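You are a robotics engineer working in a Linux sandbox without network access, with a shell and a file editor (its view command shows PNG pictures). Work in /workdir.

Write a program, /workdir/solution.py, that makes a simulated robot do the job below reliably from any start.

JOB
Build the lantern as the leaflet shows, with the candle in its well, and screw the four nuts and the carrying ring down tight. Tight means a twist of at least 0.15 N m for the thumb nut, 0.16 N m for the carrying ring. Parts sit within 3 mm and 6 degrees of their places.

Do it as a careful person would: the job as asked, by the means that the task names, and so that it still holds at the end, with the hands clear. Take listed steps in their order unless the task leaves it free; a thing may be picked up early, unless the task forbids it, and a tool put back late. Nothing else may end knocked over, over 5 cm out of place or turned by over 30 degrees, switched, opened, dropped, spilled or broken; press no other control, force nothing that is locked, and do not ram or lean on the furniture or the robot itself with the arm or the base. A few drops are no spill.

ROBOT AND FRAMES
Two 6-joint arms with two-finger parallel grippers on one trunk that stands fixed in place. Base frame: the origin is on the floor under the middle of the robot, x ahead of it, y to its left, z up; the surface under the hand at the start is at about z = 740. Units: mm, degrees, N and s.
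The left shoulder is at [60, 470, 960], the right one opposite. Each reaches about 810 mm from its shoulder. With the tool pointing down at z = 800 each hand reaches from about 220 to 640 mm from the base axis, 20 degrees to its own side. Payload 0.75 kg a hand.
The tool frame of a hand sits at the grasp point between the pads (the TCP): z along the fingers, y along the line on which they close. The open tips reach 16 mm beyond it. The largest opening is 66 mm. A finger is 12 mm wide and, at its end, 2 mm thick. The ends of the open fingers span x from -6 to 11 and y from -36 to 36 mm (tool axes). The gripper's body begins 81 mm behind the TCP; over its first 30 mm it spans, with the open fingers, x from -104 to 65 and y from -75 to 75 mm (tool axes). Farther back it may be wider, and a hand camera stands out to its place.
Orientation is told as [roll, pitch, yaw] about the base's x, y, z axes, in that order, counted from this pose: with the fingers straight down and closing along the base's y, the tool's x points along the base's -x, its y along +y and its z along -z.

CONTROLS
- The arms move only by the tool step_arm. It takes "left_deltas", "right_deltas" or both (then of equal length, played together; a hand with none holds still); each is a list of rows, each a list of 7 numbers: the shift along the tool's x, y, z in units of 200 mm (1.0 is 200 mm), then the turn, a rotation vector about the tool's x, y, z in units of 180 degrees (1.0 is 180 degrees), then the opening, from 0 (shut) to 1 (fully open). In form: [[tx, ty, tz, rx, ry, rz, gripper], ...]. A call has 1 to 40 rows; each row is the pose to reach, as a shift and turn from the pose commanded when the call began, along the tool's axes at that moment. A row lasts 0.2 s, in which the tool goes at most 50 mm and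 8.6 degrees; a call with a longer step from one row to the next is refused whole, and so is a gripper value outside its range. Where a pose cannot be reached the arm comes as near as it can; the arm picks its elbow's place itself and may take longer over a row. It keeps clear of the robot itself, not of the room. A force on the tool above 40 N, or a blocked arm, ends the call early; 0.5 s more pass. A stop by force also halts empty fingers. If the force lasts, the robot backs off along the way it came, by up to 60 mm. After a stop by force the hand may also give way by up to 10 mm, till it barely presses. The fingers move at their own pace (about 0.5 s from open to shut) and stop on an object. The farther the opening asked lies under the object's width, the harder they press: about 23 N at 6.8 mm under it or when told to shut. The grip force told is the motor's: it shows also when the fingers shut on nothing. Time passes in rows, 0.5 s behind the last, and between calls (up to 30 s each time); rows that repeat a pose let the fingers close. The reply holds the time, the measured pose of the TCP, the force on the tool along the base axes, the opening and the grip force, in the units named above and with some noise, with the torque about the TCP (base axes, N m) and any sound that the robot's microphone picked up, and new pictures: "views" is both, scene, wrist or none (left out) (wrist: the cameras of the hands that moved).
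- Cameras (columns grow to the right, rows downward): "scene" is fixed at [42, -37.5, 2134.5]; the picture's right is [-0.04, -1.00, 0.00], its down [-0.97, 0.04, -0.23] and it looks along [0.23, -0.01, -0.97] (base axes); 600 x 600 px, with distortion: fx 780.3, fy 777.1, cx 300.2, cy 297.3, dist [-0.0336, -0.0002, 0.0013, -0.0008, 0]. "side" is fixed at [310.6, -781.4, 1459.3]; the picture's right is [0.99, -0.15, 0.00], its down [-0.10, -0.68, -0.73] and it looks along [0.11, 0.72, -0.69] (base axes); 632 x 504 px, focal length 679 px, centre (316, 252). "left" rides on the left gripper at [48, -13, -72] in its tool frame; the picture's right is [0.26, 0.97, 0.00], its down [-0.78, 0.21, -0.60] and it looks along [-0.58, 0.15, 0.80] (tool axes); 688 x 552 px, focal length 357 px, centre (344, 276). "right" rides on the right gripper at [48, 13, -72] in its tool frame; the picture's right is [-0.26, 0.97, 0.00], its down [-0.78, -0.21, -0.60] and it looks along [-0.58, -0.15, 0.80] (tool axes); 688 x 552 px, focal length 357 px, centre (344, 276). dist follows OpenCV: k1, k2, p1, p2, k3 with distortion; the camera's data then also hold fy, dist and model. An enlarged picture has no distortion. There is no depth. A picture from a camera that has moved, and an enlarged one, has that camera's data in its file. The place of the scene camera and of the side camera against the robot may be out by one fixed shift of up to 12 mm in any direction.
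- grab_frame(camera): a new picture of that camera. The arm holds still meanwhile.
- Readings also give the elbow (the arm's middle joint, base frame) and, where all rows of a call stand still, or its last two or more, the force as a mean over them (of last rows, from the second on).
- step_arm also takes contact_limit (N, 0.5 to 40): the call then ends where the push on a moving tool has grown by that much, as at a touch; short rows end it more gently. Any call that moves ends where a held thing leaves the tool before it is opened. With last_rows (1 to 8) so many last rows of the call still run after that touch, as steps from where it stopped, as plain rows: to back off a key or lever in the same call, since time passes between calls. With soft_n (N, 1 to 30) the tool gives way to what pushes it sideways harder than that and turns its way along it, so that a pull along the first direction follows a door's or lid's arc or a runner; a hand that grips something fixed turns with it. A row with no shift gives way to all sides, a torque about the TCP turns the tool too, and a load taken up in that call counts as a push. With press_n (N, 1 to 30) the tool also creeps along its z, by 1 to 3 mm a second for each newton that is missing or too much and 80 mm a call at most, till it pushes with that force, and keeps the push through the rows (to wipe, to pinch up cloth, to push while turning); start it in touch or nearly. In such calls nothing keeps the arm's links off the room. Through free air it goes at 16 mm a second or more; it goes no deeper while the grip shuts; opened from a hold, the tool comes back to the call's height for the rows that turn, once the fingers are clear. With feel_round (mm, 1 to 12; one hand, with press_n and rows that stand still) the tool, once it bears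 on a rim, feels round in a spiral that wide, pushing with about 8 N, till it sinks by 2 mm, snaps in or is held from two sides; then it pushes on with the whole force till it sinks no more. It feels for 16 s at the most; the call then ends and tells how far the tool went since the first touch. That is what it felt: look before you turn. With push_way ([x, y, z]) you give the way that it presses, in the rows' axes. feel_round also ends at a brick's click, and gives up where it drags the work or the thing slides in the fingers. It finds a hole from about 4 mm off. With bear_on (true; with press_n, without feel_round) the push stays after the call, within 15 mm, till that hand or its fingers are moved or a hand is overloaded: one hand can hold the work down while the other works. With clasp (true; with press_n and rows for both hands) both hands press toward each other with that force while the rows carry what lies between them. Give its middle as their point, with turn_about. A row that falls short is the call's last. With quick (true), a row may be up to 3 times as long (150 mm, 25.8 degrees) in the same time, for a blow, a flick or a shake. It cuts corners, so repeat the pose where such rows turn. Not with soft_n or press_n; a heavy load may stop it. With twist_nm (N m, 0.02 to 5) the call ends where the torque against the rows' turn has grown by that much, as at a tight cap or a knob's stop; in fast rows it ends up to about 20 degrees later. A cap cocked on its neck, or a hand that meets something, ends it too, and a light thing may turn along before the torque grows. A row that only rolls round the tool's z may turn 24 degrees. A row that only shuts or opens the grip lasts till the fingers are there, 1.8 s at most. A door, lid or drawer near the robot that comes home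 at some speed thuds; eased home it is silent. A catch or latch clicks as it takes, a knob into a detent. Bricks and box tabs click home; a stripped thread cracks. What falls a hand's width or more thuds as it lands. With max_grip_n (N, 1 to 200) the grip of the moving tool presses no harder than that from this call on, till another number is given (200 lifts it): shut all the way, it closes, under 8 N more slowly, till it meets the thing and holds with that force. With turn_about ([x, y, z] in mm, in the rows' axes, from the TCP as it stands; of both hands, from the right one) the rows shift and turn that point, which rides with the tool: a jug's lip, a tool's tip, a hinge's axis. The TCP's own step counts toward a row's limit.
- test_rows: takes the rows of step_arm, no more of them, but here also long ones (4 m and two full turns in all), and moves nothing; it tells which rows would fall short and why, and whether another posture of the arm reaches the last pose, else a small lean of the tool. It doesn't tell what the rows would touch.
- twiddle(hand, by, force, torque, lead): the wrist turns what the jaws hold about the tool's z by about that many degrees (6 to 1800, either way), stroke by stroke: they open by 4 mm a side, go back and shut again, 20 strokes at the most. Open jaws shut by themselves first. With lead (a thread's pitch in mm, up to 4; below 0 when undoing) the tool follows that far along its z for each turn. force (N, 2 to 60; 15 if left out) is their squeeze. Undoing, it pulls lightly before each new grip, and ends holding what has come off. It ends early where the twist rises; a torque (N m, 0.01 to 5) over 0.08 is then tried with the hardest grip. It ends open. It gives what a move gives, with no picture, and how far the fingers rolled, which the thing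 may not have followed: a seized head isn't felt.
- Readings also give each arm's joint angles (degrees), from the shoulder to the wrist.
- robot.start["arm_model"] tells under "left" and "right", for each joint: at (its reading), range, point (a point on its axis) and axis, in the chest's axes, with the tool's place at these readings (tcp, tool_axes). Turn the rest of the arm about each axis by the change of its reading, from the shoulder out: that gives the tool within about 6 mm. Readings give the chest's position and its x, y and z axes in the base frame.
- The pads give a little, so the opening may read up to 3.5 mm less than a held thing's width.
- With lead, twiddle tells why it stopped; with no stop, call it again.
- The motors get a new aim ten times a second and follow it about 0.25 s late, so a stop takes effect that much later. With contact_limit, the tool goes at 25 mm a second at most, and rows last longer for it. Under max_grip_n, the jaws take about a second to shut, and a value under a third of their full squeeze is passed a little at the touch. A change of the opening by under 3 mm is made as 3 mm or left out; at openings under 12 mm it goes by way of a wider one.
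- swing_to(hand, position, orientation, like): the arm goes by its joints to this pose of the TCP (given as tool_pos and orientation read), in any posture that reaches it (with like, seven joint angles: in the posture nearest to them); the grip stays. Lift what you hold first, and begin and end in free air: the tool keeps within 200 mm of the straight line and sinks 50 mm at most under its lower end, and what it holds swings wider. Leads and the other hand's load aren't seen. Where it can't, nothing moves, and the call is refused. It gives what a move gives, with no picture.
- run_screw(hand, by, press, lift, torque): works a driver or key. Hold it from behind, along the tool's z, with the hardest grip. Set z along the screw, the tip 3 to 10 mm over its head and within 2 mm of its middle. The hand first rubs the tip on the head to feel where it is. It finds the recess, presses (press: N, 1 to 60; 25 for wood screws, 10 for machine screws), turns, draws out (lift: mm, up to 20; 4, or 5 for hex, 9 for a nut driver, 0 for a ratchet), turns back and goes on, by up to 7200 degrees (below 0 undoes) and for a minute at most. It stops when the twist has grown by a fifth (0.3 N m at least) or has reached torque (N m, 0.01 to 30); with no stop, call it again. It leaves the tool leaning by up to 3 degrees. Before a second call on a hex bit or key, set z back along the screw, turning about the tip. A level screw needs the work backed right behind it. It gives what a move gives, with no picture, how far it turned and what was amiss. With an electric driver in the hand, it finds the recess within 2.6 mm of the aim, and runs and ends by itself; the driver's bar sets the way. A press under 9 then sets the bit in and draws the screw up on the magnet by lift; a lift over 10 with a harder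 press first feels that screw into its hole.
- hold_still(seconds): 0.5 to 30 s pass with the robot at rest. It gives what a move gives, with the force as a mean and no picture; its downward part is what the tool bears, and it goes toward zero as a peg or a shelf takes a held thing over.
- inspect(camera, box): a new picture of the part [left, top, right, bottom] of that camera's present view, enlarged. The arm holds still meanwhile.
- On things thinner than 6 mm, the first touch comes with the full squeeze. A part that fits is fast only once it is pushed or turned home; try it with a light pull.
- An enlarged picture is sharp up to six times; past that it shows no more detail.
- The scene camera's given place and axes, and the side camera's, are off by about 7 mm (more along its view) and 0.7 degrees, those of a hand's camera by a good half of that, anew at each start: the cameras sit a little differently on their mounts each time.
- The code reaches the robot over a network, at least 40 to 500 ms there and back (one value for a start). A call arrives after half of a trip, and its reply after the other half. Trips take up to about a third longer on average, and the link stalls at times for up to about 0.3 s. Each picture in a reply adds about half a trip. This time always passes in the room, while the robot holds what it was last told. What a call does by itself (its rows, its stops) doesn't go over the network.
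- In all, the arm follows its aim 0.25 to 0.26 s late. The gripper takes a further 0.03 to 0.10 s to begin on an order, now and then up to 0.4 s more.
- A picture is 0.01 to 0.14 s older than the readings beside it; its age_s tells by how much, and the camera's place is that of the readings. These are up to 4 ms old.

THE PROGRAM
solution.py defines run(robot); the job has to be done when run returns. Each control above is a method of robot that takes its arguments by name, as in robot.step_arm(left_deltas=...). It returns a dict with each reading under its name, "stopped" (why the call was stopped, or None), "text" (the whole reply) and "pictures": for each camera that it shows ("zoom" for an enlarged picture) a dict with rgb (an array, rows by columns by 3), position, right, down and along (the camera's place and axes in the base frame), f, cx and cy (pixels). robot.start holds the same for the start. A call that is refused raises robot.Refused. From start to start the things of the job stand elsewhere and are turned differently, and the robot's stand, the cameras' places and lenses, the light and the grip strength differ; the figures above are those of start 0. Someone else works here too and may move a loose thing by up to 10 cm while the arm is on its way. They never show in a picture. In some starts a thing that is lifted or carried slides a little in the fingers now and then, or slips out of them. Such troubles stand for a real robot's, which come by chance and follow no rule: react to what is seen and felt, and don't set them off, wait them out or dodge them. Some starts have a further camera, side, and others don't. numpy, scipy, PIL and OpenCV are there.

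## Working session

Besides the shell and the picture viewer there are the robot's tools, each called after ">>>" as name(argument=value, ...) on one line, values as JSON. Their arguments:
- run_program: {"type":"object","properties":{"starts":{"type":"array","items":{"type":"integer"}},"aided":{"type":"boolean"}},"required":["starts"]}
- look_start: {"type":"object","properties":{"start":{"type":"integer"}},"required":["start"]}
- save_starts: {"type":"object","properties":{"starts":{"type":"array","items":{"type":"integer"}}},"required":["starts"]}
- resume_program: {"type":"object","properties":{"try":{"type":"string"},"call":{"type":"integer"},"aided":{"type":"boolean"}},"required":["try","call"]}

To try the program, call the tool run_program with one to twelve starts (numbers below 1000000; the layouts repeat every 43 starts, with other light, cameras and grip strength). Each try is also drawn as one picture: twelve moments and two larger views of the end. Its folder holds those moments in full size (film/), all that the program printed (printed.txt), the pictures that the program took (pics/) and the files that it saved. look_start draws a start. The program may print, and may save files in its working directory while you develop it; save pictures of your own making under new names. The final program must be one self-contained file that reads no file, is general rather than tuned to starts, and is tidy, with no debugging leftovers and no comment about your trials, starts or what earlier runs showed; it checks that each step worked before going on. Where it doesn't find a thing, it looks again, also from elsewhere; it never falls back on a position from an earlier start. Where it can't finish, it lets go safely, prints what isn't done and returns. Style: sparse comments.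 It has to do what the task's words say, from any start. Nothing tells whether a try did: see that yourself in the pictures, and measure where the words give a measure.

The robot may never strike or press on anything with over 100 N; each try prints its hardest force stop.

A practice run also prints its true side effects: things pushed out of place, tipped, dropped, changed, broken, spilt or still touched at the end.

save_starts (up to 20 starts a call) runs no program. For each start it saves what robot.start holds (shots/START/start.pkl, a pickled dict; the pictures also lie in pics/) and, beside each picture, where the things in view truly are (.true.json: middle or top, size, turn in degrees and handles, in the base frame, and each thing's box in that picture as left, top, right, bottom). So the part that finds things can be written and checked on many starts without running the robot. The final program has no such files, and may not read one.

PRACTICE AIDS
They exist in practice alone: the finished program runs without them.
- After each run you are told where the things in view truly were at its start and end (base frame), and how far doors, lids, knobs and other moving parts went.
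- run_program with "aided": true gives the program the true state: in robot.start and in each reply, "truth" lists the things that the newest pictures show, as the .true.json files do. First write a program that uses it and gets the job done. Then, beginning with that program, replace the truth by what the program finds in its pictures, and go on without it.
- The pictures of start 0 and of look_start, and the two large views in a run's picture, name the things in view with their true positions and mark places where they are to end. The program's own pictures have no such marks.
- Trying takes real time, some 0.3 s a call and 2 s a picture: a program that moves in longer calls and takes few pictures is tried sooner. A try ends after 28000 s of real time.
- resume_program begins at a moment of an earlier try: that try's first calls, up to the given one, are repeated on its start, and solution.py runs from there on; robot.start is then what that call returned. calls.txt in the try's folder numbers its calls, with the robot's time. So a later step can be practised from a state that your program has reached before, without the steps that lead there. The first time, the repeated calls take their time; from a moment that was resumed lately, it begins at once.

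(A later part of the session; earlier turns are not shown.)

```bash
cd /workdir; cat dev/src/40_world.py
```

```text
# ---------------------------------------------------------------- what is where

FIT_NOISE = np.diag([0.08, 0.08, 0.08, 0.03, 0.03, 0.03]) ** 2
EDGE_ON_NOISE = np.diag([1.5, 0.08, 1.5, 0.03, 1.5, 0.03]) ** 2
ROUGH_NOISE = np.diag([1, 1, 2, 0.4, 0.4, 0.3]) ** 2


class Frame:
    """A pose in its parent's frame. Its error is six states of the world's Kalman filter."""

    def __init__(self, world, local, parent, sd):
        self.world, n = world, len(world.P)
        self.at = slice(n, n + 6)
        world.P = np.pad(world.P, (0, 6))
        world.frames.append(self)
        self.put(local, parent, sd)

    @property
    def T(self):
        return self.local if self.parent is None else self.parent.T @ self.local

    @property
    def p(self):
        return self.T[:3, 3]

    def put(self, local, parent, sd):
        self.local, self.parent = local, parent
        self.world.P[self.at] = self.world.P[:, self.at] = 0
        self.loosen(sd)

    def loosen(self, sd, about=np.eye(4)):
        A = adjoint(about)
        self.world.P[self.at, self.at] += A @ np.diag(np.square(sd)) @ A.T

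    def attach(self, parent):
        local, J = self.T, self.jacobian()
        if parent is not None:
            local, J = inv(parent.T) @ local, self.jacobian_in(parent)
        A = np.eye(len(self.world.P))
        A[self.at] = J
        self.local, self.parent, self.world.P = local, parent, A @ self.world.P @ A.T

    def own_jacobian(self):
        return np.eye(6)

    def jacobian(self):
        J = np.zeros((6, len(self.world.P)))
        if self.parent is not None:
            J = adjoint(inv(self.local)) @ self.parent.jacobian()
        J[:, self.at] = self.own_jacobian()
        return J

    def jacobian_in(self, other):
        return self.jacobian() - adjoint(inv(self.T) @ other.T) @ other.jacobian()

    def doubt_in(self, other):
        H = self.jacobian_in(other)
        return H @ self.world.P @ H.T

    def correct(self, x):
        self.local = self.local @ twist(x)

    def under(self, other):
        return self is other or (self.parent is not None and self.parent.under(other))


class Joints(Frame):
    """The wrist's flange, from the joints' readings and their unknown offsets."""

    def __init__(self, world, hand, q):
        self.hand, self.q, self.offsets = hand, q, np.zeros(6)
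        root = Frame(world, pose(shoulder(hand)), None, (4, 4, 4, 0.3, 0.3, 0.3))
        super().__init__(world, np.eye(4), root, (1, 1, 1.3, 2, 2.5, 2.5))
        self.correct(0)

    def correct(self, x):
        self.offsets = self.offsets + x
        self.local = shifted(forward(self.hand, self.q + self.offsets), -shoulder(self.hand))

    def own_jacobian(self):
        T, axes, points = chain(self.hand, self.q + self.offsets)
        return np.hstack([np.radians(np.cross(axes, T[:3, 3] - points)) @ T[:3, :3], axes @ T[:3, :3]]).T


class Body(Frame):
    def __init__(self, world, kind):
        super().__init__(world, np.eye(4), None, np.ones(6))
        self.kind, self.shape = kind, SHAPES[kind]
        self.found, self.tumbled, self.ferried, self.seat, self.pinch = False, False, 0, None, None

    @property
    def middle(self):
        return apply(self.T, self.shape.middle)

    def solids(self):
        return [(self.T, s) for s in self.shape.solids]

    def load(self):
        """This body and all that stands on it."""
        return [self] + [b for group in self.world.parts.values() for b in group if b is not self and b.under(self)]

    def nudge(self, shift, turn, lift=0.0, lean=0.0):
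        """Allows for a move along the table, and perhaps a little off it."""
        self.loosen((shift, shift, lift, lean, lean, turn), inv(self.T) @ pose(self.middle))
        if lean_of(self.T) > 30:
            self.loosen((0.3, 0.3, 0.3, 2, 2, 12))

    def slacken(self, by, slide=0):
        """Allows for a held body's shifting and turning between the pads."""
        turn = 0.4 if self.kind in ("nut", "cowl") else 1.0
        sd = by * np.array([0.8, 0.25, 0.6, turn, turn, 0.5 * turn]) + slide * np.array([2, 0, 2, 0, 6, 0])
        self.loosen(sd, inv(self.local) @ pose(PAD))
        self.loosen((0, 0, 0, 0, 0, 6 * by * (self.kind == "ring")))

    def square(self, tool):
        """Allows for the pads' laying a held body flat between them."""
        local = inv(tool.T) @ self.T
        at, squeezed = apply(local @ self.pinch, PAD), local[:3, :3] @ self.pinch[:3, 1]
        self.put(shifted(turned(local, np.degrees(np.cross(squeezed, Y)), at), -at[1] * Y), tool, np.zeros(6))
        self.slacken(1.5)

    def mishaps(self):
        """Shifts and widens the estimate, in turn, for each way in which the body may have slipped or been pushed."""
        P, local, held = self.world.P, self.local, self.parent in self.world.tools
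        for level, sag in ((1, 0), (3, 0), (1.5, 13), (1.5, 24))[:4 if held else 2]:
            self.world.P = P.copy()
            if held:
                self.local = shifted(local, -sag * self.parent.T[2, :3] * (1, 0, 1))
                self.slacken(2.5, level)
            else:
                self.nudge(3.4 * level, 7 * level, *2 * [0.7 * level * (self.parent is not None)])
            yield level + sag / 12

    def rest(self, T, shift=2.0, turn=2.0):
        self.put(T, None, np.zeros(6))
        on_top = apply(T, self.shape.points)[:, 2].min() > TABLE + 4
        self.nudge(shift, turn, *((1.5, 10) if on_top else (0.1, 0.03) if lean_of(T) < 1 else (0.7, 6)))
        self.seat = None
        for body in self.load():
            body.found = True

    def forget(self):
        self.put(self.T, None, np.ones(6))
        self.seat = None
        for body in self.load():
            body.found = False


class Seat:
    """Where a part belongs, and how far above that it first meets what guides it."""

    def __init__(self, kind, parent, local, period, entry):
        self.kind, self.parent, self.local, self.period, self.entry = kind, parent, local, period, entry
        self.bite = {"ring": 1.3, "nut": 2.5, "candle": 2.5}.get(kind, 4.5)
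        self.leeway = 6.0 if kind == "pane" else 2.9
        self.thread, self.tight = kind in ("nut", "ring"), False

    @property
    def T(self):
        return self.parent.T @ self.local

    @property
    def body(self):
        return next((b for b in self.parent.world.parts[self.kind] if b.seat is self), None)

    @property
    def holder(self):
        return self.parent.parent or self.parent

    @property
    def done(self):
        return self.body is not None and self.tight == self.thread

    @property
    def empty(self):
        return not any(b.found and b.parent not in b.world.tools and norm(b.p - self.T[:3, 3]) < 15
                       for b in self.parent.world.parts[self.kind])

    def targets(self, T=None):
        T = self.T if T is None else T
        return [T @ flat(0, 0, (self.entry - 4) * self.thread, yaw) for yaw in range(0, 360, self.period or 15)]

    def nearest(self, body):
        yaw = yaw_of(inv(self.T) @ body.T)
        return self.T @ flat(0, 0, 0, yaw - wrap(yaw, self.period) if self.period else yaw)

    def miss(self, body):
        return untwist(inv(self.nearest(body)) @ body.T)

    def sunk(self, body):
        """How far a body's foot has gone in; of a wide one, its highest corner."""
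        P = body.shape.points * (self.kind in ("pane", "roof"))
        return self.entry - apply(inv(self.T) @ body.T, P[P[:, 2] < 0.1])[:, 2].max()

    def guides(self, body):
        x = self.miss(body)
        return (norm(x[:2]) < self.leeway + 0.6 and 0.6 * self.bite < self.sunk(body) < self.entry + 4
                and norm(x[3:5]) < 12 and abs(x[5]) < (25 if self.kind == "post" else 6))

    def holds(self, body):
        x = self.miss(body)
        return norm(x[:2]) < self.leeway and abs(x[2]) < 2.7 and norm(x[3:]) < 5.5

    def takes(self, body):
        return self.guides(body) if self.thread else self.holds(body)


class World:
    def __init__(self):
        self.P, self.frames, self.arms = np.zeros((0, 0)), [], {}
        self.parts = {kind: [Body(self, kind) for _ in range(4 if kind in ("post", "pane", "nut") else 1)]
                      for kind in SHAPES}
        base, roof, board, rack = map(self.one, ("base", "roof", "board", "rack"))
        self.seats = {
            "post": [Seat("post", base, flat(50 * a, 50 * b, 19, 180 + 90 * k), 360, 138) for k, (a, b) in enumerate(CORNERS)],
            "candle": [Seat("candle", base, flat(0, 0, 19), 0, 5)],
            "pane": [Seat("pane", base, flat(0, 0, 24, 90 * k) @ flat(0, 50, 0), 180, 115) for k in range(4)],
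            "roof": [Seat("roof", base, flat(0, 0, 139), 90, 18)],
            "cowl": [Seat("cowl", roof, flat(0, 0, 44), 0, 24)],
            "nut": [Seat("nut", base, flat(50 * a, 50 * b, 147), 0, 10) for a, b in CORNERS],
            "ring": [Seat("ring", roof, flat(0, 0, 60), 0, 8)]}
        self.slots = {"post": [Seat("post", board, flat(35 * a, 35 * b, 10), 90, 26) for a, b in CORNERS],
                      "pane": [Seat("pane", rack, flat(x, 0, 6, 90), 180, 14) for x in (-75, -25, 25, 75)]}
        for kind, sd in (("post", (0.5, 0.5, 0.2, 0.1, 0.1, 1)), ("pane", (1, 0.4, 0.2, 1, 0.1, 0.3))):
            for body, slot in zip(self.parts[kind], self.slots[kind]):
                body.put(slot.local, slot.parent, sd)

    @property
    def bodies(self):
        return [b for group in self.parts.values() for b in group if b.found]

    @property
    def tools(self):
        return [arm.tool for arm in self.arms.values()]

    def one(self, kind):
        return self.parts[kind][0]

    def absorb(self, H, cov, x, info):
        """Takes in the best twist x of a measurement with the prior cov and the information info."""
        prior = np.linalg.inv(cov)
        gain = self.P @ H.T @ prior
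        self.P = self.P - gain @ (cov - np.linalg.inv(info + prior)) @ gain.T
        self.P = (self.P + self.P.T) / 2
        step = gain @ x
        for frame in self.frames:
            frame.correct(step[frame.at])

    def assume(self, body, T, sd):
        """Takes in that a body lies within sd of the pose T, which rides with its parent."""
        H = body.jacobian_in(body.parent)
        cov, info = H @ self.P @ H.T + FIT_NOISE, np.diag(1 / np.square(sd))
        self.absorb(H, cov, np.linalg.solve(info + np.linalg.inv(cov), info @ untwist(inv(body.T) @ T)), info)

    def screens(self, camera, but=()):
        """What may hide an edge: solids in the camera's frame, each with a margin."""
        back = inv(camera.T)
        found = [(back @ T, s, 0.5) for b in self.bodies if b not in but and not b.shape.clear for T, s in b.solids()]
        found.append((back, PLATFORM, 3))
        for arm in self.arms.values():
            if camera is arm.camera:
                found += [(back @ T, s, -2 if but and but[0].shape.clear else 0.6) for T, s in arm.fingers(arm.T)]
            else:
                found += [(back @ T, s, 1.5 if arm.held in but else 5) for T, s in arm.solids()]
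        return found

    def obstructed(self, point, eyes, but, arm=None):
        """How much stands between a point and each of these places of a camera: from 0 to 2."""
        solids = [pair for b in self.bodies if b is not but and not b.shape.clear for pair in b.solids()]
        solids += arm.solids() if arm else []
        return sum(np.any([0 * eyes[:, 0]] + [s.hides(apply(inv(T), eyes), apply(inv(T), point), margin) for T, s in solids], 0)
                   for margin in (1, 7))

    @staticmethod
    def unhidden(view, P, screens):
        """Which of the points P, in the camera's frame, show in the view."""
        ok = (P[:, 2] > 15) & view.inside(view.pixels(P))
        rays, far = unit(P), norm(P)
        for T, solid, margin in screens:
            middle = apply(T, solid.middle)
            reach = solid.radius + margin
            near = ok & (norm(np.cross(rays, middle)) < reach) & (far > norm(middle) - reach)
            if near.any():
                back = inv(T)
                ok[near] = ~solid.hides(apply(back, P[near]), back[:3, 3], margin)
        return ok

    def edges(self, view, parts, screens):
        """A function that gives the visible edge points of some rigidly joined shapes at a pose."""
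        def visible(T):
            found = []
            for k, (shape, local) in enumerate(parts):
                P, G, group = shape.outline(inv(T @ local)[:3, 3])
                found.append((apply(local, P), G @ local[:3, :3].T, group + 100 * k))
            P, G, group = map(np.concatenate, zip(*found))
            own = [(T @ local, s, -0.15) for shape, local in parts if not shape.clear for s in shape.solids]
            ok = self.unhidden(view, apply(T, P), screens + own)
            return P[ok], G[ok], group[ok]
        return visible

    def fit(self, view, camera, bodies, noise=FIT_NOISE, near=None):
        """Fits bodies as one rigid group, looking no farther than near (mm and degrees) if that is given."""
        first = bodies[0]
        H = first.jacobian_in(camera)
        # a small thing's distance is poorly told by its size in the picture
        depth = np.r_[apply(inv(first.T), camera.p) - first.shape.middle, 0, 0, 0] * 0.08 / first.shape.radius
        cov = spread = H @ self.P @ H.T + noise + np.outer(depth, depth)
        if near is not None:
            A = adjoint(pose(first.shape.middle))
            spread = np.linalg.inv(np.linalg.inv(cov) + np.linalg.inv(A @ np.diag(np.repeat(near, 3) ** 2.0) @ A.T))
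        edges = self.edges(view, [(b.shape, inv(first.T) @ b.T) for b in bodies], self.screens(camera, bodies))
        fit = match(view, inv(camera.T) @ first.T, edges, cov, spread)
        fit.H, fit.cov = H, cov
        return fit

    def prefer(self, view, camera, body, others, bonus, noise=FIT_NOISE):
        """Moves a body to one of some other local poses if that fits clearly better. Tells whether it did."""
        options, scores = [body.local] + others, []
        for body.local in options:
            fit = self.fit(view, camera, [body], noise)
            scores.append(fit.hits - 0.65 * fit.count - 0.3 * fit.surprise + bonus * (not scores))
        body.local = options[int(np.argmax(scores))]
        return body.local is not options[0]

    def rewind(self, view, camera, body):
        """Turns a body's estimate about its axis to where it fits best."""
        body.loosen((0, 0, 0, 0, 0, 8))
        self.prefer(view, camera, body, [body.local @ flat(0, 0, 0, yaw) for yaw in range(20, 180, 20)], 0)

    def measure(self, view, camera, bodies, least=0.55, wary=False, **options):
        """As fit, and a good fit corrects the estimate. If wary, a poor fit gives way to a clearly better one farther off."""
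        body, fit = bodies[0], self.fit(view, camera, bodies, **options)
        fit.good, kept = fit.passes(least), (self.P, body.local)
        for level in body.mishaps() if wary else ():
            if fit.good and fit.share > 0.72:
                break
            other = self.fit(view, camera, bodies, **options)
            better = other.merit > fit.merit + fit.good * (4 + 0.08 * fit.count)
            if better and other.passes(least + 0.08) and other.hits > 12 + 4 * level:
                fit, other.good, kept = other, True, (self.P, body.local)
        self.P, body.local = kept
        if fit.good:
            self.absorb(fit.H, fit.cov, fit.x, fit.info)
        return fit
```

```bash
cd /workdir; cat dev/src/45_find.py dev/src/50_arm.py
```

```text
# ---------------------------------------------------------------- finding things

# Bounds on log(green), log(red / blue) and log(red / green), all against the table's grey.
BROWN, WOOD = ((-1.6, 0.07, 0.05), (-0.42, 0.42, 0.25)), ((-0.5, 0.24, 0.06), (0.4, 0.65, 0.23))
WHITE, GREY = ((0.08, -0.16, -0.08), (1, 0.14, 0.06)), ((-0.55, -0.07, -0.04), (0.18, 0.08, 0.04))
COLOURS = {"base": BROWN, "roof": BROWN, "board": WOOD, "rack": WOOD, "leaflet": WHITE, "post": WHITE, "pane": WHITE,
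           "candle": ((-0.25, 0.085, -0.02), (0.7, 0.27, 0.085)), "cowl": ((-2.5, 0.55, 0.36), (0.6, 1.7, 0.85)),
           "nut": ((-1.8, 0.68, 0.08), (0.9, 2.4, 0.35)), "ring": ((-4, -0.3, -0.15), (-0.58, 0.07, 0.05))}
AREA = ((150, -760), (800, 640))


def grid(lo, hi, step, z=TABLE):
    x, y = np.meshgrid(np.arange(lo[0], hi[0], step), np.arange(lo[1], hi[1], step), indexing="ij")
    return np.dstack([x, y, np.full(x.shape, z, float)])


def resting(kind, turn):
    R = rot(turn)
    return pose(-(SHAPES[kind].points @ R[2]).min() * Z, R)


def ways_to_rest(kind):
    """A part's stable poses on a table, the usual one first, each with the turn after which it looks the same."""
    turns = {"base": [((0, 0, 0), 90)], "board": [((0, 0, 0), 90)], "rack": [((0, 0, 0), 180)],
             "roof": [((0, 0, 0), 90)], "pane": [((90, 0, 0), 180)],
             "post": [((0, 0, 0), 90), ((90, 0, 0), 180)], "ring": [((104, 0, 0), 360), ((0, 0, 0), 180)],
             "candle": [((0, 0, 0), 0), ((90, 0, 0), 360)], "cowl": [((0, 0, 0), 0), ((180, 0, 0), 0)],
             "nut": [((0, 0, 0), 0), ((180, 0, 0), 0), ((90, 0, 0), 360)]}
    return [(resting(kind, turn), period) for turn, period in turns[kind]]


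def level(T, ways, z=TABLE):
    """The stable pose at the height z that is nearest to T."""
    rest = min((r for r, _ in ways), key=lambda r: abs(lean_of(r) - lean_of(T)))
    k = 2 if 30 < lean_of(rest) < 150 else 0
    yaw = np.degrees(np.arctan2(T[1, k], T[0, k]) - np.arctan2(rest[1, k], rest[0, k]))
    return flat(*T[:2, 3], z, yaw) @ rest


class Sight:
    """A picture with its camera, and what of the table it shows."""

    def __init__(self, world, view, camera, enlarge=None, grey=None):
        self.world, self.view, self.camera, self.enlarge = world, view, camera, enlarge
        self.grey = self.table_colour() if grey is None else grey
        r, g, b = np.log((view.soft + 2) / (self.grey + 2)).transpose(2, 0, 1)
        self.tones = np.dstack([g, r - b, r - g])

    def table_colour(self):
        P = grid((250, -400), (650, 400), 8).reshape(-1, 3)
        colours = self.view.lookup(self.view.soft, self.pixels(P[self.shows(P)]))
        colours = colours if len(colours) > 200 else self.view.soft[::4, ::4].reshape(-1, 3)
        plain = (colours[:, 1] > 75) & (np.ptp(colours, axis=1) < 0.18 * colours[:, 1])
        return np.median(colours[plain] if plain.any() else colours, 0)

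    def pixels(self, P):
        return self.view.pixels(apply(inv(self.camera.T), P))

    def shows(self, P, but=()):
        return self.world.unhidden(self.view, apply(inv(self.camera.T), P), self.world.screens(self.camera, but))

    def mask(self, bounds):
        return ((self.tones > bounds[0]) & (self.tones < bounds[1])).all(2).astype(np.float32)

    def unexplained(self, kind):
        """Where the kind's colour shows and no known thing of that colour accounts for it."""
        mask = self.mask(COLOURS[kind])
        known = [(T, s) for b in self.world.bodies if COLOURS[b.kind] == COLOURS[kind] for T, s in b.solids()]
        known += [(T, s) for arm in self.world.arms.values() for T, s in arm.solids()] + [(np.eye(4), PLATFORM)]
        for T, solid in known:
            P = apply(inv(self.camera.T) @ T, solid.points)
            if P[:, 2].min() > 5:
                outline = cv2.convexHull(np.clip(self.view.pixels(P), -5000, 5000).astype(np.int32))
                cv2.fillConvexPoly(mask, outline, 0)
        return mask

    def blobs(self, kind, ways, area, relief):
        """For each way and turn of a part, the places where it would best cover its colour: on the table, or on a relief."""
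        view, shape = self.view, SHAPES[kind]
        own, table = self.unexplained(kind), self.mask(GREY)
        solids = shape.solids if kind == "ring" else shape.solids[:1]
        size = 2 * max(s.radius for s in solids)
        inner = np.vstack([s.middle + 0.8 * (s.skin(size / 7) - s.middle) for s in solids])
        inner = inner[rng.permutation(len(inner))[:70]]
        hull, middle = np.vstack([s.points for s in solids]), shape.middle
        places = grid(*area, np.clip(size / 16, 2.5, 16)).reshape(-1, 3)
        if relief:
            places[:, 2] = relief.height(places, 2)
        places = places[apply(inv(self.camera.T), places)[:, 2] > 30]
        places = places[view.inside(self.pixels(places), -view.w / 4)]
        if not len(places):
            return []
        scale = view.f[0] / np.median(norm(places - self.camera.p))
        if kind == "ring":
            own *= cv2.morphologyEx(self.tones[..., 0], cv2.MORPH_BLACKHAT, np.ones(2 * [int(17 * scale) * 2 + 3])) > 0.3
        near = cv2.blur(own, (max(3, int(size * scale * 0.7)),) * 2)
        outward = np.array([heading(a)[:2] for a in range(0, 360, 24)])
        found = []
        for rest, period in ways:
            at = places[view.lookup(near, self.pixels(places + apply(rest, middle)[2] * Z)) > 0.12]
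            for yaw in np.arange(-period / 2, period / 2, 10) if period else [0]:
                T = flat(0, 0, 0, yaw) @ shifted(rest, -apply(rest, middle) * (1, 1, 0))
                uv = self.pixels(at[:, None] + apply(T, inner))
                seen = view.inside(uv, 0)
                score = (view.lookup(own, uv) * seen).sum(1) / np.maximum(seen.sum(1), 0.7 * len(inner))
                best = np.argsort(-score)[:400]
                uv = self.pixels(at[best, None] + apply(T, hull))
                corners = np.take_along_axis(uv, (uv @ outward.T).argmax(1)[..., None], 1)
                uv = corners + (1.5 + 3 * scale) * outward
                spill = view.lookup(own, uv).mean(1)
                ground = np.maximum(view.lookup(table, uv).mean(1), 0.6 * (1 - spill) * (relief is not None))
                score = score[best] * (0.45 + 0.55 * ground) - 0.5 * spill
                found.append([(score[k], at[best[k]], T) for k in np.argsort(-score) if score[k] > 0.2])
        return found

    def close_up(self, bodies):
        """An enlarged picture of the bodies, if the camera is far from them."""
        if self.enlarge is None:
            return self.view
        uv = self.pixels(np.vstack([apply(b.T, b.shape.points) for b in bodies]))
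        half = int(np.clip(np.ptp(uv, axis=0).max() / 2 + 14, 55, 220))
        u, v = np.clip((uv.min(0) + uv.max(0)) / 2, half, (self.view.w - half, self.view.h - half)).astype(int).tolist()
        return self.enlarge([u - half, v - half, u + half, v + half])

    def confirms(self, body, least=0.6, near=None):
        group = body.load()
        return self.world.measure(self.close_up(group), self.camera, group, least, noise=ROUGH_NOISE, near=near).good

    def finds_in(self, body, seats):
        """Looks for a lost body in some seats or slots."""
        for seat in seats:
            body.put(seat.local @ flat(0, 0, 4 * seat.thread), seat.parent, (0.7, 0.7, 2.5, 0.7, 0.7, 2))
            body.found = True
            if body.kind == "ring":
                self.world.rewind(self.close_up([body]), self.camera, body)
            if self.confirms(body, 0.7):
                return True
        body.forget()
        return False

    def track(self, body):
        """Finds a body that was pushed away, with all that stands on it, by its edges."""
        start, trials = body.T, []
        for shift in grid((-90, -90), (91, 91), 45, 0).reshape(-1, 3):
            body.rest(shifted(start, shift), 40, 20)
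            fit = self.world.fit(self.view, self.camera, body.load(), ROUGH_NOISE, (20, 12))
            trials.append((fit.hits / (fit.count + 15), body.T @ twist(fit.x)))
        body.rest(level(max(trials, key=lambda t: t[0])[1], ways_to_rest(body.kind)), 20, 10)
        if not self.confirms(body, near=(4, 4)):
            body.rest(start, 6, 4)

    def ranked(self, body, blobs, relief, near):
        """Some blobs' poses for a body, fitted to the edges, with their scores and the best first."""
        trials, group = [], body.load()
        for score, place, T in blobs:
            T = shifted(T, place)
            body.rest(T, 40, 30)
            buried = relief and np.mean(relief.room(apply(T, body.shape.skin)[:, None], 0) < -3) > 0.12
            if not buried and self.shows(apply(T, body.shape.points), group + self.world.parts["pane"]).mean() > 0.3:
                fit = self.world.fit(self.view, self.camera, group, ROUGH_NOISE, near)
                trials.append((score + fit.hits / (fit.count + 10), T @ twist(fit.x) if fit.share > 0.5 else T, place[2]))
        return sorted(trials, key=lambda t: -t[0])

    def identifies(self, body, ways, relief):
        """Tells in which of some ways a body lies, near its estimate."""
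        close = Sight(self.world, self.close_up([body]), self.camera, grey=self.grey)
        area = body.middle[:2] + np.outer((-1, 1), 2 * [8 + 0.4 * body.shape.radius])
        body.forget()
        blobs = [best[0] for best in close.blobs(body.kind, ways, area, relief) if best]
        for score, T, z in close.ranked(body, blobs, relief, (3, 6))[:1]:
            body.rest(level(T, ways, z), 40, 30)
            if score > (1.32 if body.kind == "ring" else 1.1) and close.confirms(body, near=(3, 5)):
                body.rest(level(body.T, ways, z))
                return True
        body.forget()
        return False

    def discover(self, body, ways, area, relief):
        """Looks for a body that is not yet found, by its colour first and then by its edges."""
        blobs, apart = [], 1.2 * body.shape.solids[0].radius
        for blob in sorted(sum(self.blobs(body.kind, ways, area, relief), []), key=lambda blob: -blob[0]):
            if len(blobs) < 8 and all(norm(blob[1] - other[1]) > apart for other in blobs):
                blobs.append(blob)
        for score, T, z in self.ranked(body, blobs, relief, (6, 6))[:3]:
            body.rest(level(T, ways, z), 40, 30)
            if score > 0.7 and (self.identifies(body, ways, relief) if len(ways) > 1 else self.confirms(body, near=(5, 8))):
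                return True
        body.forget()
        return False

    def table_front(self):
        """How near to the robot the table is seen to come."""
        nearest = min(apply(b.T, b.shape.points)[:, 0].min() for b in self.world.bodies)
        P = grid((150, -380), (nearest + 8, 380), 3)[::-1]
        seen = self.shows(P.reshape(-1, 3)).reshape(P.shape[:2])
        tone = self.view.lookup(self.tones[..., 0], self.pixels(P))
        for k in range(2, len(P) - 2):
            both = seen[k - 2:k + 3].all(0)
            if both.sum() < 30 or np.median(np.ptp(tone[k - 2:k + 3, both], axis=0)) > 0.06:
                return min(P[k, 0, 0], nearest)
        return min(170, nearest)

    def find_leaflet(self):
        """It stands behind the parts and faces the robot."""
        leaflet, white = self.world.one("leaflet"), self.mask(WHITE)
        places = np.array([b.p for b in self.world.bodies])
        inner = leaflet.shape.middle + 0.95 * (leaflet.shape.solids[0].skin(25) - leaflet.shape.middle)
        trials = []
        for x in (20, 90, 160):
            for y in (-100, 0, 100, 200):
                leaflet.rest(flat(places[:, 0].max() + x, self.world.one("base").p[1] + y, TABLE), 200, 15)
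                fit = self.world.fit(self.view, self.camera, [leaflet], near=(40, 9))
                T = leaflet.T @ twist(fit.x)
                trials.append((fit.hits / (fit.count + 15) + 0.5 * self.view.lookup(white, self.pixels(apply(T, inner))).mean(), T))
        score, T = max(trials, key=lambda t: t[0])
        leaflet.rest(flat(*T[:2, 3], TABLE, yaw_of(T)), 4, 1)
        if score < 0.6:
            leaflet.forget()
        return leaflet.found


# ---------------------------------------------------------------- the arms

FRICTION = np.array([0.15, 0.65, 0.3, 0.15, 0.2, 0.2])
STIFFNESS = np.array([43, 265, 227, 78, 37, 10.4])
LOWEST = np.array([-150, -95, 25, -110, 12, -165])
HIGHEST = np.array([150, 66, 170, 110, 121, 165])
PARKED = np.array([-70.0, -35, 110, 0, 95, -50])
FLEX = np.array([0.3, 0.3, 0.3, 0.06, 0.06, 0.06])


def between(A, B, t):
    return pose(A[:3, 3] + t * (B[:3, 3] - A[:3, 3]), A[:3, :3] @ rot(t * rotvec(inv(A) @ B)))


def strides(arms, a, b):
    """The aims that lead from a to b in rows that are short enough."""
    x = np.array([untwist(inv(forward(arm.hand, p)) @ forward(arm.hand, q)) for arm, p, q in zip(arms, a, b)])
    ends = np.linspace(a, b, 2 + int(max(norm(x[:, :3]).max() / 46, norm(x[:, 3:]).max() / 8)))
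    return [b] if len(ends) == 2 else [aim for p, q in zip(ends, ends[1:]) for aim in strides(arms, p, q)]


def play(paths, free=True, **options):
    """Takes arms along paths of joint readings, leading each joint by its friction. Returns why they stopped, if so."""
    arms = list(paths)
    count = max(map(len, paths.values()))
    todo = [np.array([paths[arm][min(k, len(paths[arm]) - 1)] for arm in arms]) for k in range(count)]
    while todo:
        start = before = np.array([arm.q for arm in arms])
        aims = [np.array([arm.aim for arm in arms])]
        lead = aims[0] - start
        while todo and len(aims) < 36:
            lead = np.clip(lead + 4 * (todo[0] - before), -FRICTION, FRICTION)
            before = todo.pop(0)
            aims += strides(arms, aims[-1], before + lead)
        if len(aims) > 41:
            todo.insert(0, before)
        aims = np.array(aims[1:41])
        rows = {arm.hand + "_deltas": arm.rows(aims[:, k]) for k, arm in enumerate(arms)}
        reply = arms[0].robot.step_arm(**rows, **options)
        for k, arm in enumerate(arms):
            arm.read(reply)
            arm.aim = arm.q.copy() if reply["stopped"] else aims[-1, k]
            if free and not reply["stopped"]:
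                lag = arm.aim - arm.q
                stuck = lag - np.clip(lag, -1.3 * FRICTION, 1.3 * FRICTION)
                arm.aim = arm.aim - np.where(abs(arm.q - start[k]) > 0.15, 0.7 * (lag - lead[k]), stuck)
        if reply["stopped"]:
            return reply["stopped"]
    return None


class Arm:
    def __init__(self, robot, world, hand):
        self.robot, self.world, self.hand = robot, world, hand
        read = self.read_pose(robot.start)
        self.mount = inv(read) @ View(robot.start["pictures"][hand]).told
        self.joints = Joints(world, hand, inverse(hand, read))
        self.wrist = Frame(world, np.eye(4), self.joints, (1.2, 1.2, 0.7, 0.3, 0.3, 0.3))
        self.tool = Frame(world, np.eye(4), self.wrist, FLEX)
        self.camera = Frame(world, self.mount, self.tool, (2.8, 2.8, 4.9, 0.25, 0.25, 0.25))
        self.aim = self.q.copy()
        self.read(robot.start)
        self.opening, self.width, self.view = MAX_GAP, 0.0, None
        world.arms[hand] = self

    @property
    def q(self):
        return self.joints.q

    @property
    def T(self):
        return self.tool.T

    @property
    def held(self):
        return next((b for b in self.world.bodies if b.parent is self.tool), None)

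    @property
    def parked(self):
        return abs(self.q - PARKED).max() < 8

    @property
    def gripping(self):
        return self.opening == 0 and max(self.width - 4.5, 0.6) < self.gap < self.width + 2.5

    def read_pose(self, reply):
        turn = Rotation.from_euler("xyz", reply[self.hand + "_orientation"], degrees=True)
        return pose(reply[self.hand + "_tool_pos"], turn.as_matrix() @ TOOL_DOWN)

    def read(self, reply):
        self.gap = reply[self.hand + "_finger_gap"]
        self.force = np.array(reply.get(self.hand + "_mean force", reply[self.hand + "_contact_force"]))
        self.torque = reply[self.hand + "_moment"][2]
        self.arrive(self.read_pose(reply), np.delete(reply[self.hand + "_joint angles"], 2))
        return reply

    def arrive(self, read, near):
        q = inverse(self.hand, read, near)
        keep, at = np.exp(-norm(q - self.q) / 40), self.tool.at
        self.world.P[at] *= keep
        self.world.P[:, at] *= keep
        self.tool.loosen(FLEX * np.sqrt(1 - keep ** 2))
        self.tool.local = twist(keep * untwist(self.tool.local))
        self.joints.q = q
        self.joints.correct(0)

    def picture(self):
        self.view = View(self.robot.grab_frame(camera=self.hand)["pictures"][self.hand])
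        self.arrive(self.view.told @ inv(self.mount), self.q)
        return self.view

    def sight_fingers(self, view):
        """Fixes the camera's place on the hand by the fingertips in its picture."""
        H = self.tool.jacobian_in(self.camera)
        cov = H @ self.world.P @ H.T + FIT_NOISE
        edges = self.world.edges(view, [(fingertips_shape(self.gap), np.eye(4))], [])
        fit = match(view, inv(self.camera.local), edges, cov, cov)
        if fit.share > 0.7:
            self.world.absorb(H, cov, fit.x, fit.info)
        return fit.share > 0.7

    def fingers(self, T):
        return [(T @ pose(side * self.gap / 2 * Y), solid) for side, solid in FINGERS.items()]

    def solids(self, q=None):
        q = self.q if q is None else q
        T, points, limbs = self.pose_at(q), chain(self.hand, q + self.joints.offsets)[2], []
        for a, b in (points[1:3], points[2:4]):
            z = unit(b - a)
            y = unit(np.cross(Z, z))
            limbs.append((pose(a, np.array([np.cross(y, z), y, z]).T), LIMB))
        return self.fingers(T) + [(T, s) for s in PALM + [LENS]] + limbs

    def skin(self, q=None):
        return np.vstack([apply(T, solid.skin(20)) for T, solid in self.solids(q)])

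    def solve(self, T):
        """The readings at which the tool truly has the pose T."""
        nominal = shifted(inv(self.joints.parent.T) @ T @ inv(self.wrist.local @ self.tool.local), shoulder(self.hand))
        return inverse(self.hand, nominal) - self.joints.offsets

    def pose_at(self, q):
        flange = shifted(forward(self.hand, q + self.joints.offsets), -shoulder(self.hand))
        return self.joints.parent.T @ flange @ self.wrist.local @ self.tool.local

    def strain(self, T):
        """How awkward each of the poses T is; infinite where the arm cannot take it."""
        q = self.solve(T)
        cost = ((np.maximum(60 - q[..., 2], 0) / 20) ** 2 + (q[..., 3] / 70) ** 2 + ((180 - lean_of(T)) / 28) ** 2
                + (np.maximum(35 - q[..., 4], 0) / 15) ** 2 + (np.maximum(abs(q[..., 5]) - 110, 0) / 35) ** 2)
        return np.where(((q > LOWEST) & (q < HIGHEST)).all(-1), cost, np.inf)

    def play(self, path, **options):
        return play({self: path}, **options)

    def rows(self, aims):
        back = inv(forward(self.hand, self.aim))
        return [[*map(float, untwist(back @ forward(self.hand, q)) / (200, 200, 200, 180, 180, 180)),
                 self.opening / MAX_GAP] for q in aims]

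    def line(self, T, step=30.0, start=None):
        A = self.T if start is None else start
        x = untwist(inv(A) @ T)
        n = int(max(1, np.ceil(norm(x[:3]) / step), np.ceil(norm(x[3:]) / min(6, step))))
        return [self.solve(between(A, T, (k + 1) / n)) for k in range(n)]

    def curve(self, corners, step=38.0):
        """Rows along straight pieces in joint space, eased at both ends."""
        qs = np.vstack([np.linspace(a, b, 25)[1:] for a, b in zip([self.q] + corners, corners)])
        qs = np.vstack([self.q, qs])
        poses = [forward(self.hand, q) for q in qs]
        steps = np.array([untwist(inv(A) @ B) for A, B in zip(poses, poses[1:])])
        effort = np.max([norm(steps[:, :3]) / step, norm(steps[:, 3:]) / 7.2, abs(np.diff(qs, axis=0)).max(1) / 14], 0)
        effort = np.r_[0, np.cumsum(effort + 1e-9)]
        pace = np.ones(int(np.ceil(effort[-1])) + 1)
        pace[[0, -1]] = 0.5
        marks = np.cumsum(pace) / pace.sum() * effort[-1]
        return list(np.array([np.interp(marks, effort, q) for q in qs.T]).T)

    def move(self, T, step=30.0, **options):
        path = self.line(T, step)
        return self.play(path + path[-1:], **options)

    def settle(self, T, point=(0, 0, 0), within=0.6, tries=6):
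        """Corrects until a point of the tool is within so many mm of where it lies with the tool at T."""
        for _ in range(tries):
            miss = apply(T, point) - apply(self.T, point)
            if norm(miss * (1, 1, 0.6)) < within and norm(rotvec(inv(self.T) @ T)) < 0.3 + within / 2:
                return True
            if self.move(T):
                break
        return False

    def sway(self, T, point, press, reach, turn=(0, 0), rows=12, lead_in=()):
        """Bears down from T with a force that grows from press[0] to press[1], while a point of the tool
        sways by reach in all directions, rocks by turn[0] and twists by turn[1]."""
        q, at = self.solve(T), apply(T, point)
        _, axes, pivots = chain(self.hand, q + self.joints.offsets)
        J = np.cross(axes, at - pivots) / 1000
        give = np.degrees(J / STIFFNESS[:, None])
        soft = give[:, :2] * np.array([1, 0, 0, 1, 1, 1])[:, None]
        soft = soft @ np.linalg.inv(1000 * np.radians(J[:, :2].T @ soft))
        sink = -give[:, 2] + 0.5 * soft @ (1000 * np.radians(J[:, :2].T @ give[:, 2]))
        spin = np.array([self.solve(turned(T, axis, at)) - q for axis in (X, Y, Z)]).T
        path, phase = list(lead_in), rng.uniform(0, 360)
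        for k in range(1, rows + 1):
            force, size = (np.interp(k, (1, rows), x) for x in (press, reach))
            side = np.sin(k * np.pi / 3) * heading(phase + 11 * k)
            angles = turn[0] * np.cross(side, Z) + turn[1] * np.sin(k * np.pi / 4) * Z
            path.append(q + force * sink + soft @ (size * side[:2]) + spin @ angles)
        return self.play(path + path[-1:], free=False)

    def roll(self, angle, step, **options):
        """Turns the wrist alone; a positive angle tightens."""
        ends = np.linspace(0, angle * SIDE[self.hand], int(abs(angle) / step) + 2)[1:]
        aims = self.aim + np.outer(np.r_[ends, ends[-1]], np.arange(6) == 5)
        reply = self.read(self.robot.step_arm(**{self.hand + "_deltas": self.rows(aims)}, **options))
        self.aim = self.q.copy() if reply["stopped"] else aims[-1]
        return reply["stopped"]

    def bear(self, force):
        """Pushes what the hand holds with about this force."""
        _, axes, pivots = chain(self.hand, self.q + self.joints.offsets)
        levers = np.cross(axes, apply(self.T, PAD) - pivots) / 1000
        self.play([self.q + np.degrees(levers @ force / STIFFNESS)], free=False)

    def twist_felt(self):
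        return np.mean([self.read(self.robot.hold_still(seconds=0.5))[self.hand + "_moment"][2] for _ in range(4)])

    def shut(self, width):
        self.width = width
        self.grip(0)

    def rise(self, height):
        self.move(self.pose_at(raised(self, self.T, self.T[2, 3] + height)), step=15)

    def grip(self, opening):
        self.opening = opening
        self.read(self.robot.step_arm(**{self.hand + "_deltas": self.rows([self.aim] * 2)}))
```

```bash
cd /workdir; cat dev/hj.py dev/lg dev/mv dev/ld.py; cat /tmp/ed.py; ls /tmp/*.py
```

```text
# dev harness for the Job: logging, overlays, checkpoints
from h import *
import functools,os,traceback,glob
class D: robot=None; job=None; fits=[]; truth=None; n0=0; save=True; depth=0; plans=False; left=99
def L(*a): D.robot and D.robot.note('  '*D.depth+' '.join(str(x) for x in a))
_m=World.measure
def measure(s,view,camera,bodies,*a,**k):
    f=_m(s,view,camera,bodies,*a,**k); f.body=bodies[0]; f.n=len(bodies); D.fits.append(f); return f
World.measure=measure
def fs(f): return f"{f.body.kind}{'+' if f.n>1 else ''}:{f.share:.2f}/{f.count}{'' if f.good else '!'}{f'(s{f.surprise:.0f})' if f.surprise>14 else ''}"
def jpg(view,fits,name):
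    overlay(view,fits,name+'.jpg')
def true_of(b):
    c=[t for k,T,t in true_poses(D.robot.truth or []) if k==b.kind]
    if not c: return ''
    t=min(c,key=lambda t:norm(np.array(t['centre'])-b.middle)); return f"true {t['centre']} z{t['foot_top_z'][0]} y{t['yaw']:.0f} t{t['tilt']}"
_look=Hands.look
def look_(s,arm,*w,**k):
    D.fits=[]; r=_look(s,arm,*w,**k); jpg(arm.view,D.fits,f'v{D.robot.n:04d}')
    o=f"LOOK {arm.hand[0]} v{D.robot.n} {' '.join(fs(f) for f in D.fits if (f.count>12 and not(f.good and f.body.kind in('rack','board'))) or f.body in w)}"
    for b in w[-1:]:
        seats=[x for x in s.seats.get(b.kind,[]) if x.parent.found]
        x=min(seats,key=lambda x:norm(x.T[:2,3]-b.p[:2])) if seats else None
        o+=f" | miss {np.round(x.miss(b),1).tolist()}" if x and norm(x.T[:2,3]-b.p[:2])<25 else f" | at {np.round(b.middle,1).tolist()} y{yaw_of(b.T):.0f}"
        o+=' '+true_of(b)
    if len(w)>1 and w[0].kind=='base': o+=' B'+true_of(w[0])[5:].replace('z740.0 ','')
    L(o); return r
Hands.look=look_
_disc=Sight.discover
def disc(s,body,*a,**k):
    D.fits=[]; r=_disc(s,body,*a,**k); L('DISCOVER',body.kind,r,np.round(body.middle).tolist(),*map(fs,D.fits)); return r
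Sight.discover=disc
_id=Sight.identifies
def id_(s,body,*a,**k):
    D.fits=[]; r=_id(s,body,*a,**k); L('IDENTIFY',body.kind,r,np.round(body.middle).tolist(),f'lean {lean_of(body.T):.0f} v{D.robot.n if D.robot else 0}',*map(fs,D.fits),true_of(body) if D.robot else ''); return r
Sight.identifies=id_
def traced(cls,name):
    f=getattr(cls,name)
    @functools.wraps(f)
    def g(s,*a,**k):
        L('>',name,*[x if isinstance(x,str) else getattr(x,'kind',None) or getattr(x,'hand',None) or '' for x in a]); D.depth+=1
        try: return f(s,*a,**k)
        except Trouble as e:
            if not getattr(e,'told',0): e.told=1; L('TROUBLE',e); D.robot and print(f"#{D.robot.n} t{D.robot.t:.0f} trouble in {name}: {e}"); D.left-=5 if isinstance(e,Lost) else 1
            if D.left<=0: raise KeyboardInterrupt
            raise
        finally: D.depth-=1
    setattr(cls,name,g)
for n in 'survey calibrate install peek make_room make_way enter lower screw ferry stand_by move_base recover put_back set_down free_hands search examine'.split():
    for c in(Hands,Job):
        if n in c.__dict__: traced(c,n)
_pm=sol.plan_move
def pm(arms,body,T,*a,**k):
    t=time.time(); m=_pm(arms,body,T,*a,**k)
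    if D.robot and m and D.plans: L(f'PLAN {body.kind} {m.arm.hand} cost {m.cost:.1f} tilt {180-lean_of(T@m.taken):.0f}/{180-lean_of(m.target@m.held):.0f} spot {np.round(apply(m.held,PAD)).tolist()} to {np.round(m.target[:3,3]).tolist()} {time.time()-t:.1f}s')
    return m
sol.plan_move=pm
_fetch=Hands.reach_for
def fetch_(s,m,body):
    L(f'PLAN {body.kind} {m.arm.hand} cost {m.cost:.1f} tilt {180-lean_of(body.T@m.taken):.0f}/{180-lean_of(m.target@m.held):.0f} camz {(m.target@m.held)[2,0]:.2f} w{m.width} spot {np.round(apply(m.held,PAD)).tolist()} to {np.round(m.target[:3,3]).tolist()}'); return _fetch(s,m,body)
Hands.reach_for=fetch_
_tg=Job.tighten
def tg(arm):
    r=_tg(arm); L(f'TIGHTEN {r:.3f}'); D.tq.append(round(float(r),2)); return r
Job.tighten=staticmethod(tg); D.tq=[]
_rg=Hands.read_grooves
def rg(s,*a):
    l=a[0].local; _rg(s,*a)
    if a[0].local is not l and s.surveyed: L('GROOVES changed')
Hands.read_grooves=rg
_adv=Job.advance
def adv(s):
    tag=s.unfinished()[0].kind if s.home is not None else 'prep'; _adv(s); checkpoint(s,tag)
    if D.stop and D.stop(s): raise KeyboardInterrupt
Job.advance=adv; D.stop=None
class Rec(Logged):
    truth=None; t=0
    def __getattr__(s,name):
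        f=Logged.__getattr__(s,name)
        def call(**k):
            r=f(**k); s.truth=r.get('truth',s.truth); s.t=r.get('time_s',s.t); return r
        return call
def bind(job,robot):
    job.robot=robot
    for a in job.arms: a.robot=robot
def checkpoint(job,tag):
    r=job.robot; bind(job,None); v=[a.view for a in job.arms]
    for a in job.arms: a.view=None
    pickle.dump(job,open(f'ck{r.n}.pkl','wb')); bind(job,r)
    for a,x in zip(job.arms,v): a.view=x
    L(f'CHECKPOINT {r.n} t{r.t} {tag}')
def upgrade(job):
    for k,g in job.world.parts.items():
        for b in g:
            b.shape=SHAPES[k]
            if not hasattr(b,'pinch'): b.pinch=None
            if not hasattr(b,'ferried'): b.ferried=0
    for d in(job.world.seats,job.world.slots):
        for g in d.values():
            for s in g: s.leeway=6.0 if s.kind=='pane' else 2.9
    if not hasattr(job,'home'): job.home=job.base.T if job.sited else None
    if not hasattr(job,'area'): job.area=AREA
    return job
def begin(robot,ck=None):
    D.robot=robot=Rec(robot)
    if ck:
        job=pickle.load(open(f'/workdir/runs/{ck[0]}/ck{ck[1]}.pkl','rb')); bind(job,robot); robot.n=ck[1]
        upgrade(job)
    else: job=Job(robot)
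    D.job=job; return job
def cal(job):
    for a in job.arms: L('CAL',a.hand,a.joints.offsets,'wrist',untwist(a.wrist.local),'cam',untwist(inv(a.mount)@a.camera.local))
def scene_overlay(job,name='scene.jpg',cam='scene'):
    s=job.sight(cam); im=s.view.rgb[...,::-1].copy()
    for b in job.world.bodies: draw(im,s.view,s.camera,b)
    cv2.imwrite(name,im)

def finish(job,stop=None):
    D.stop=stop
    import builtins; sol.print=lambda *a,**k:(None if getattr(a[0],'told',0) else builtins.print(*a))
    try: job.build(); print('DONE' if not job.unfinished() else 'NOT DONE '+job.unfinished()[0].kind,f't{D.robot.t:.0f}',D.tq)
    except KeyboardInterrupt: print('stopped')
    except Exception as e: L(traceback.format_exc()); print(repr(e))
    cal(job); L('CPU',time.process_time())
def resync(job,robot,n):
    job.robot.n=n
    for a in job.arms: a.read(robot.start); a.aim=a.q.copy(); a.opening=min(a.gap,66)
#!/bin/bash
# lg RUN [from] [to] [-s]: log without step lines (or with, -s), between call numbers
awk -v a=${2:-0} -v b=${3:-99999} -v s=$4 '/^#[0-9]/{n=substr($1,2)+0; if(s&&n>=a&&n<=b){$2="";print}; next} /! stops so far/{next} n>=a&&n<=b{ sub(/^ +/,""); print (s?"":n" ") $0}' /workdir/runs/$1/log.txt | sed -E 's/, /,/g; s/\.0([],])/\1/g' | cut -c1-${W:-200}
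#!/bin/bash
# mv RUN cols scale n... : montage of the first overlay at or after each call number
r=/workdir/runs/$1; c=$2; s=$3; shift 3; f=()
for n in "$@"; do for k in $(seq $n $((n+30))); do p=$(printf "$r/v%04d.jpg" $k); [ -f $p ] && { f+=($p); break; }; done; done
python3 /workdir/dev/mont.py /workdir/view/a.png $c $s "${f[@]}"
import sys,re; sys.path.insert(0,'/workdir/dev')
from hj import *
from PIL import Image
def load(run,n):
    calls=[int(l.split()[0]) for l in open(f'/workdir/runs/{run}/calls.txt') if 'grab_frame' in l or 'inspect' in l]
    pics=sorted((int(os.path.basename(p).split('_')[0]),p) for p in glob.glob(f'/workdir/runs/{run}/pics/*.png')); pics=[p for p in pics if p[0]]
    n=min(c for c in calls if c>=n); p=pics[calls.index(n)-len(calls)][1]
    d=json.load(open(p[:-3]+'json')); d['rgb']=np.array(Image.open(p).convert('RGB')); return View(d)
def ck(run,n):
    job=pickle.load(open(f'/workdir/runs/{run}/ck{n}.pkl','rb'))
    return upgrade(job)
def crop(v,u,w,s=4,g=.55):
    im=v.rgb[max(u[1]-w,0):max(u[1]-w,0)+2*w,u[0]-w:u[0]+w,::-1]; im=(255*(im/255.)**g).astype(np.uint8); return cv2.resize(im,None,fx=s,fy=s,interpolation=cv2.INTER_CUBIC)

def sub(f,a,b):
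    p=f'/workdir/dev/src/{f}.py'; s=open(p).read(); assert s.count(a)==1,(f,a,s.count(a)); open(p,'w').write(s.replace(a,b))
def cut(f,a,b,new):
    p=f'/workdir/dev/src/{f}.py'; s=open(p).read(); i=s.index(a); j=s.index(b,i) if b else len(s); open(p,'w').write(s[:i]+new+s[j:])
/tmp/a.py
/tmp/cor.py
/tmp/cr.py
/tmp/cs.py
/tmp/e1.py
/tmp/e2.py
/tmp/e3.py
/tmp/e4.py
/tmp/e5.py
/tmp/e6.py
/tmp/e7.py
/tmp/ed.py
/tmp/fl.py
/tmp/fl2.py
/tmp/fp.py
/tmp/id2.py
/tmp/idt.py
/tmp/mk.py
/tmp/nc.py
/tmp/nc2.py
/tmp/nc3.py
/tmp/nf.py
/tmp/p.py
/tmp/r.py
/tmp/r2.py
/tmp/rf.py
/tmp/rg.py
/tmp/sl.py
/tmp/t.py
/tmp/t1.py
/tmp/t2.py
/tmp/t3.py
/tmp/t4.py
/tmp/t5.py
/tmp/t7.py
/tmp/t8.py
/tmp/zb.py
```

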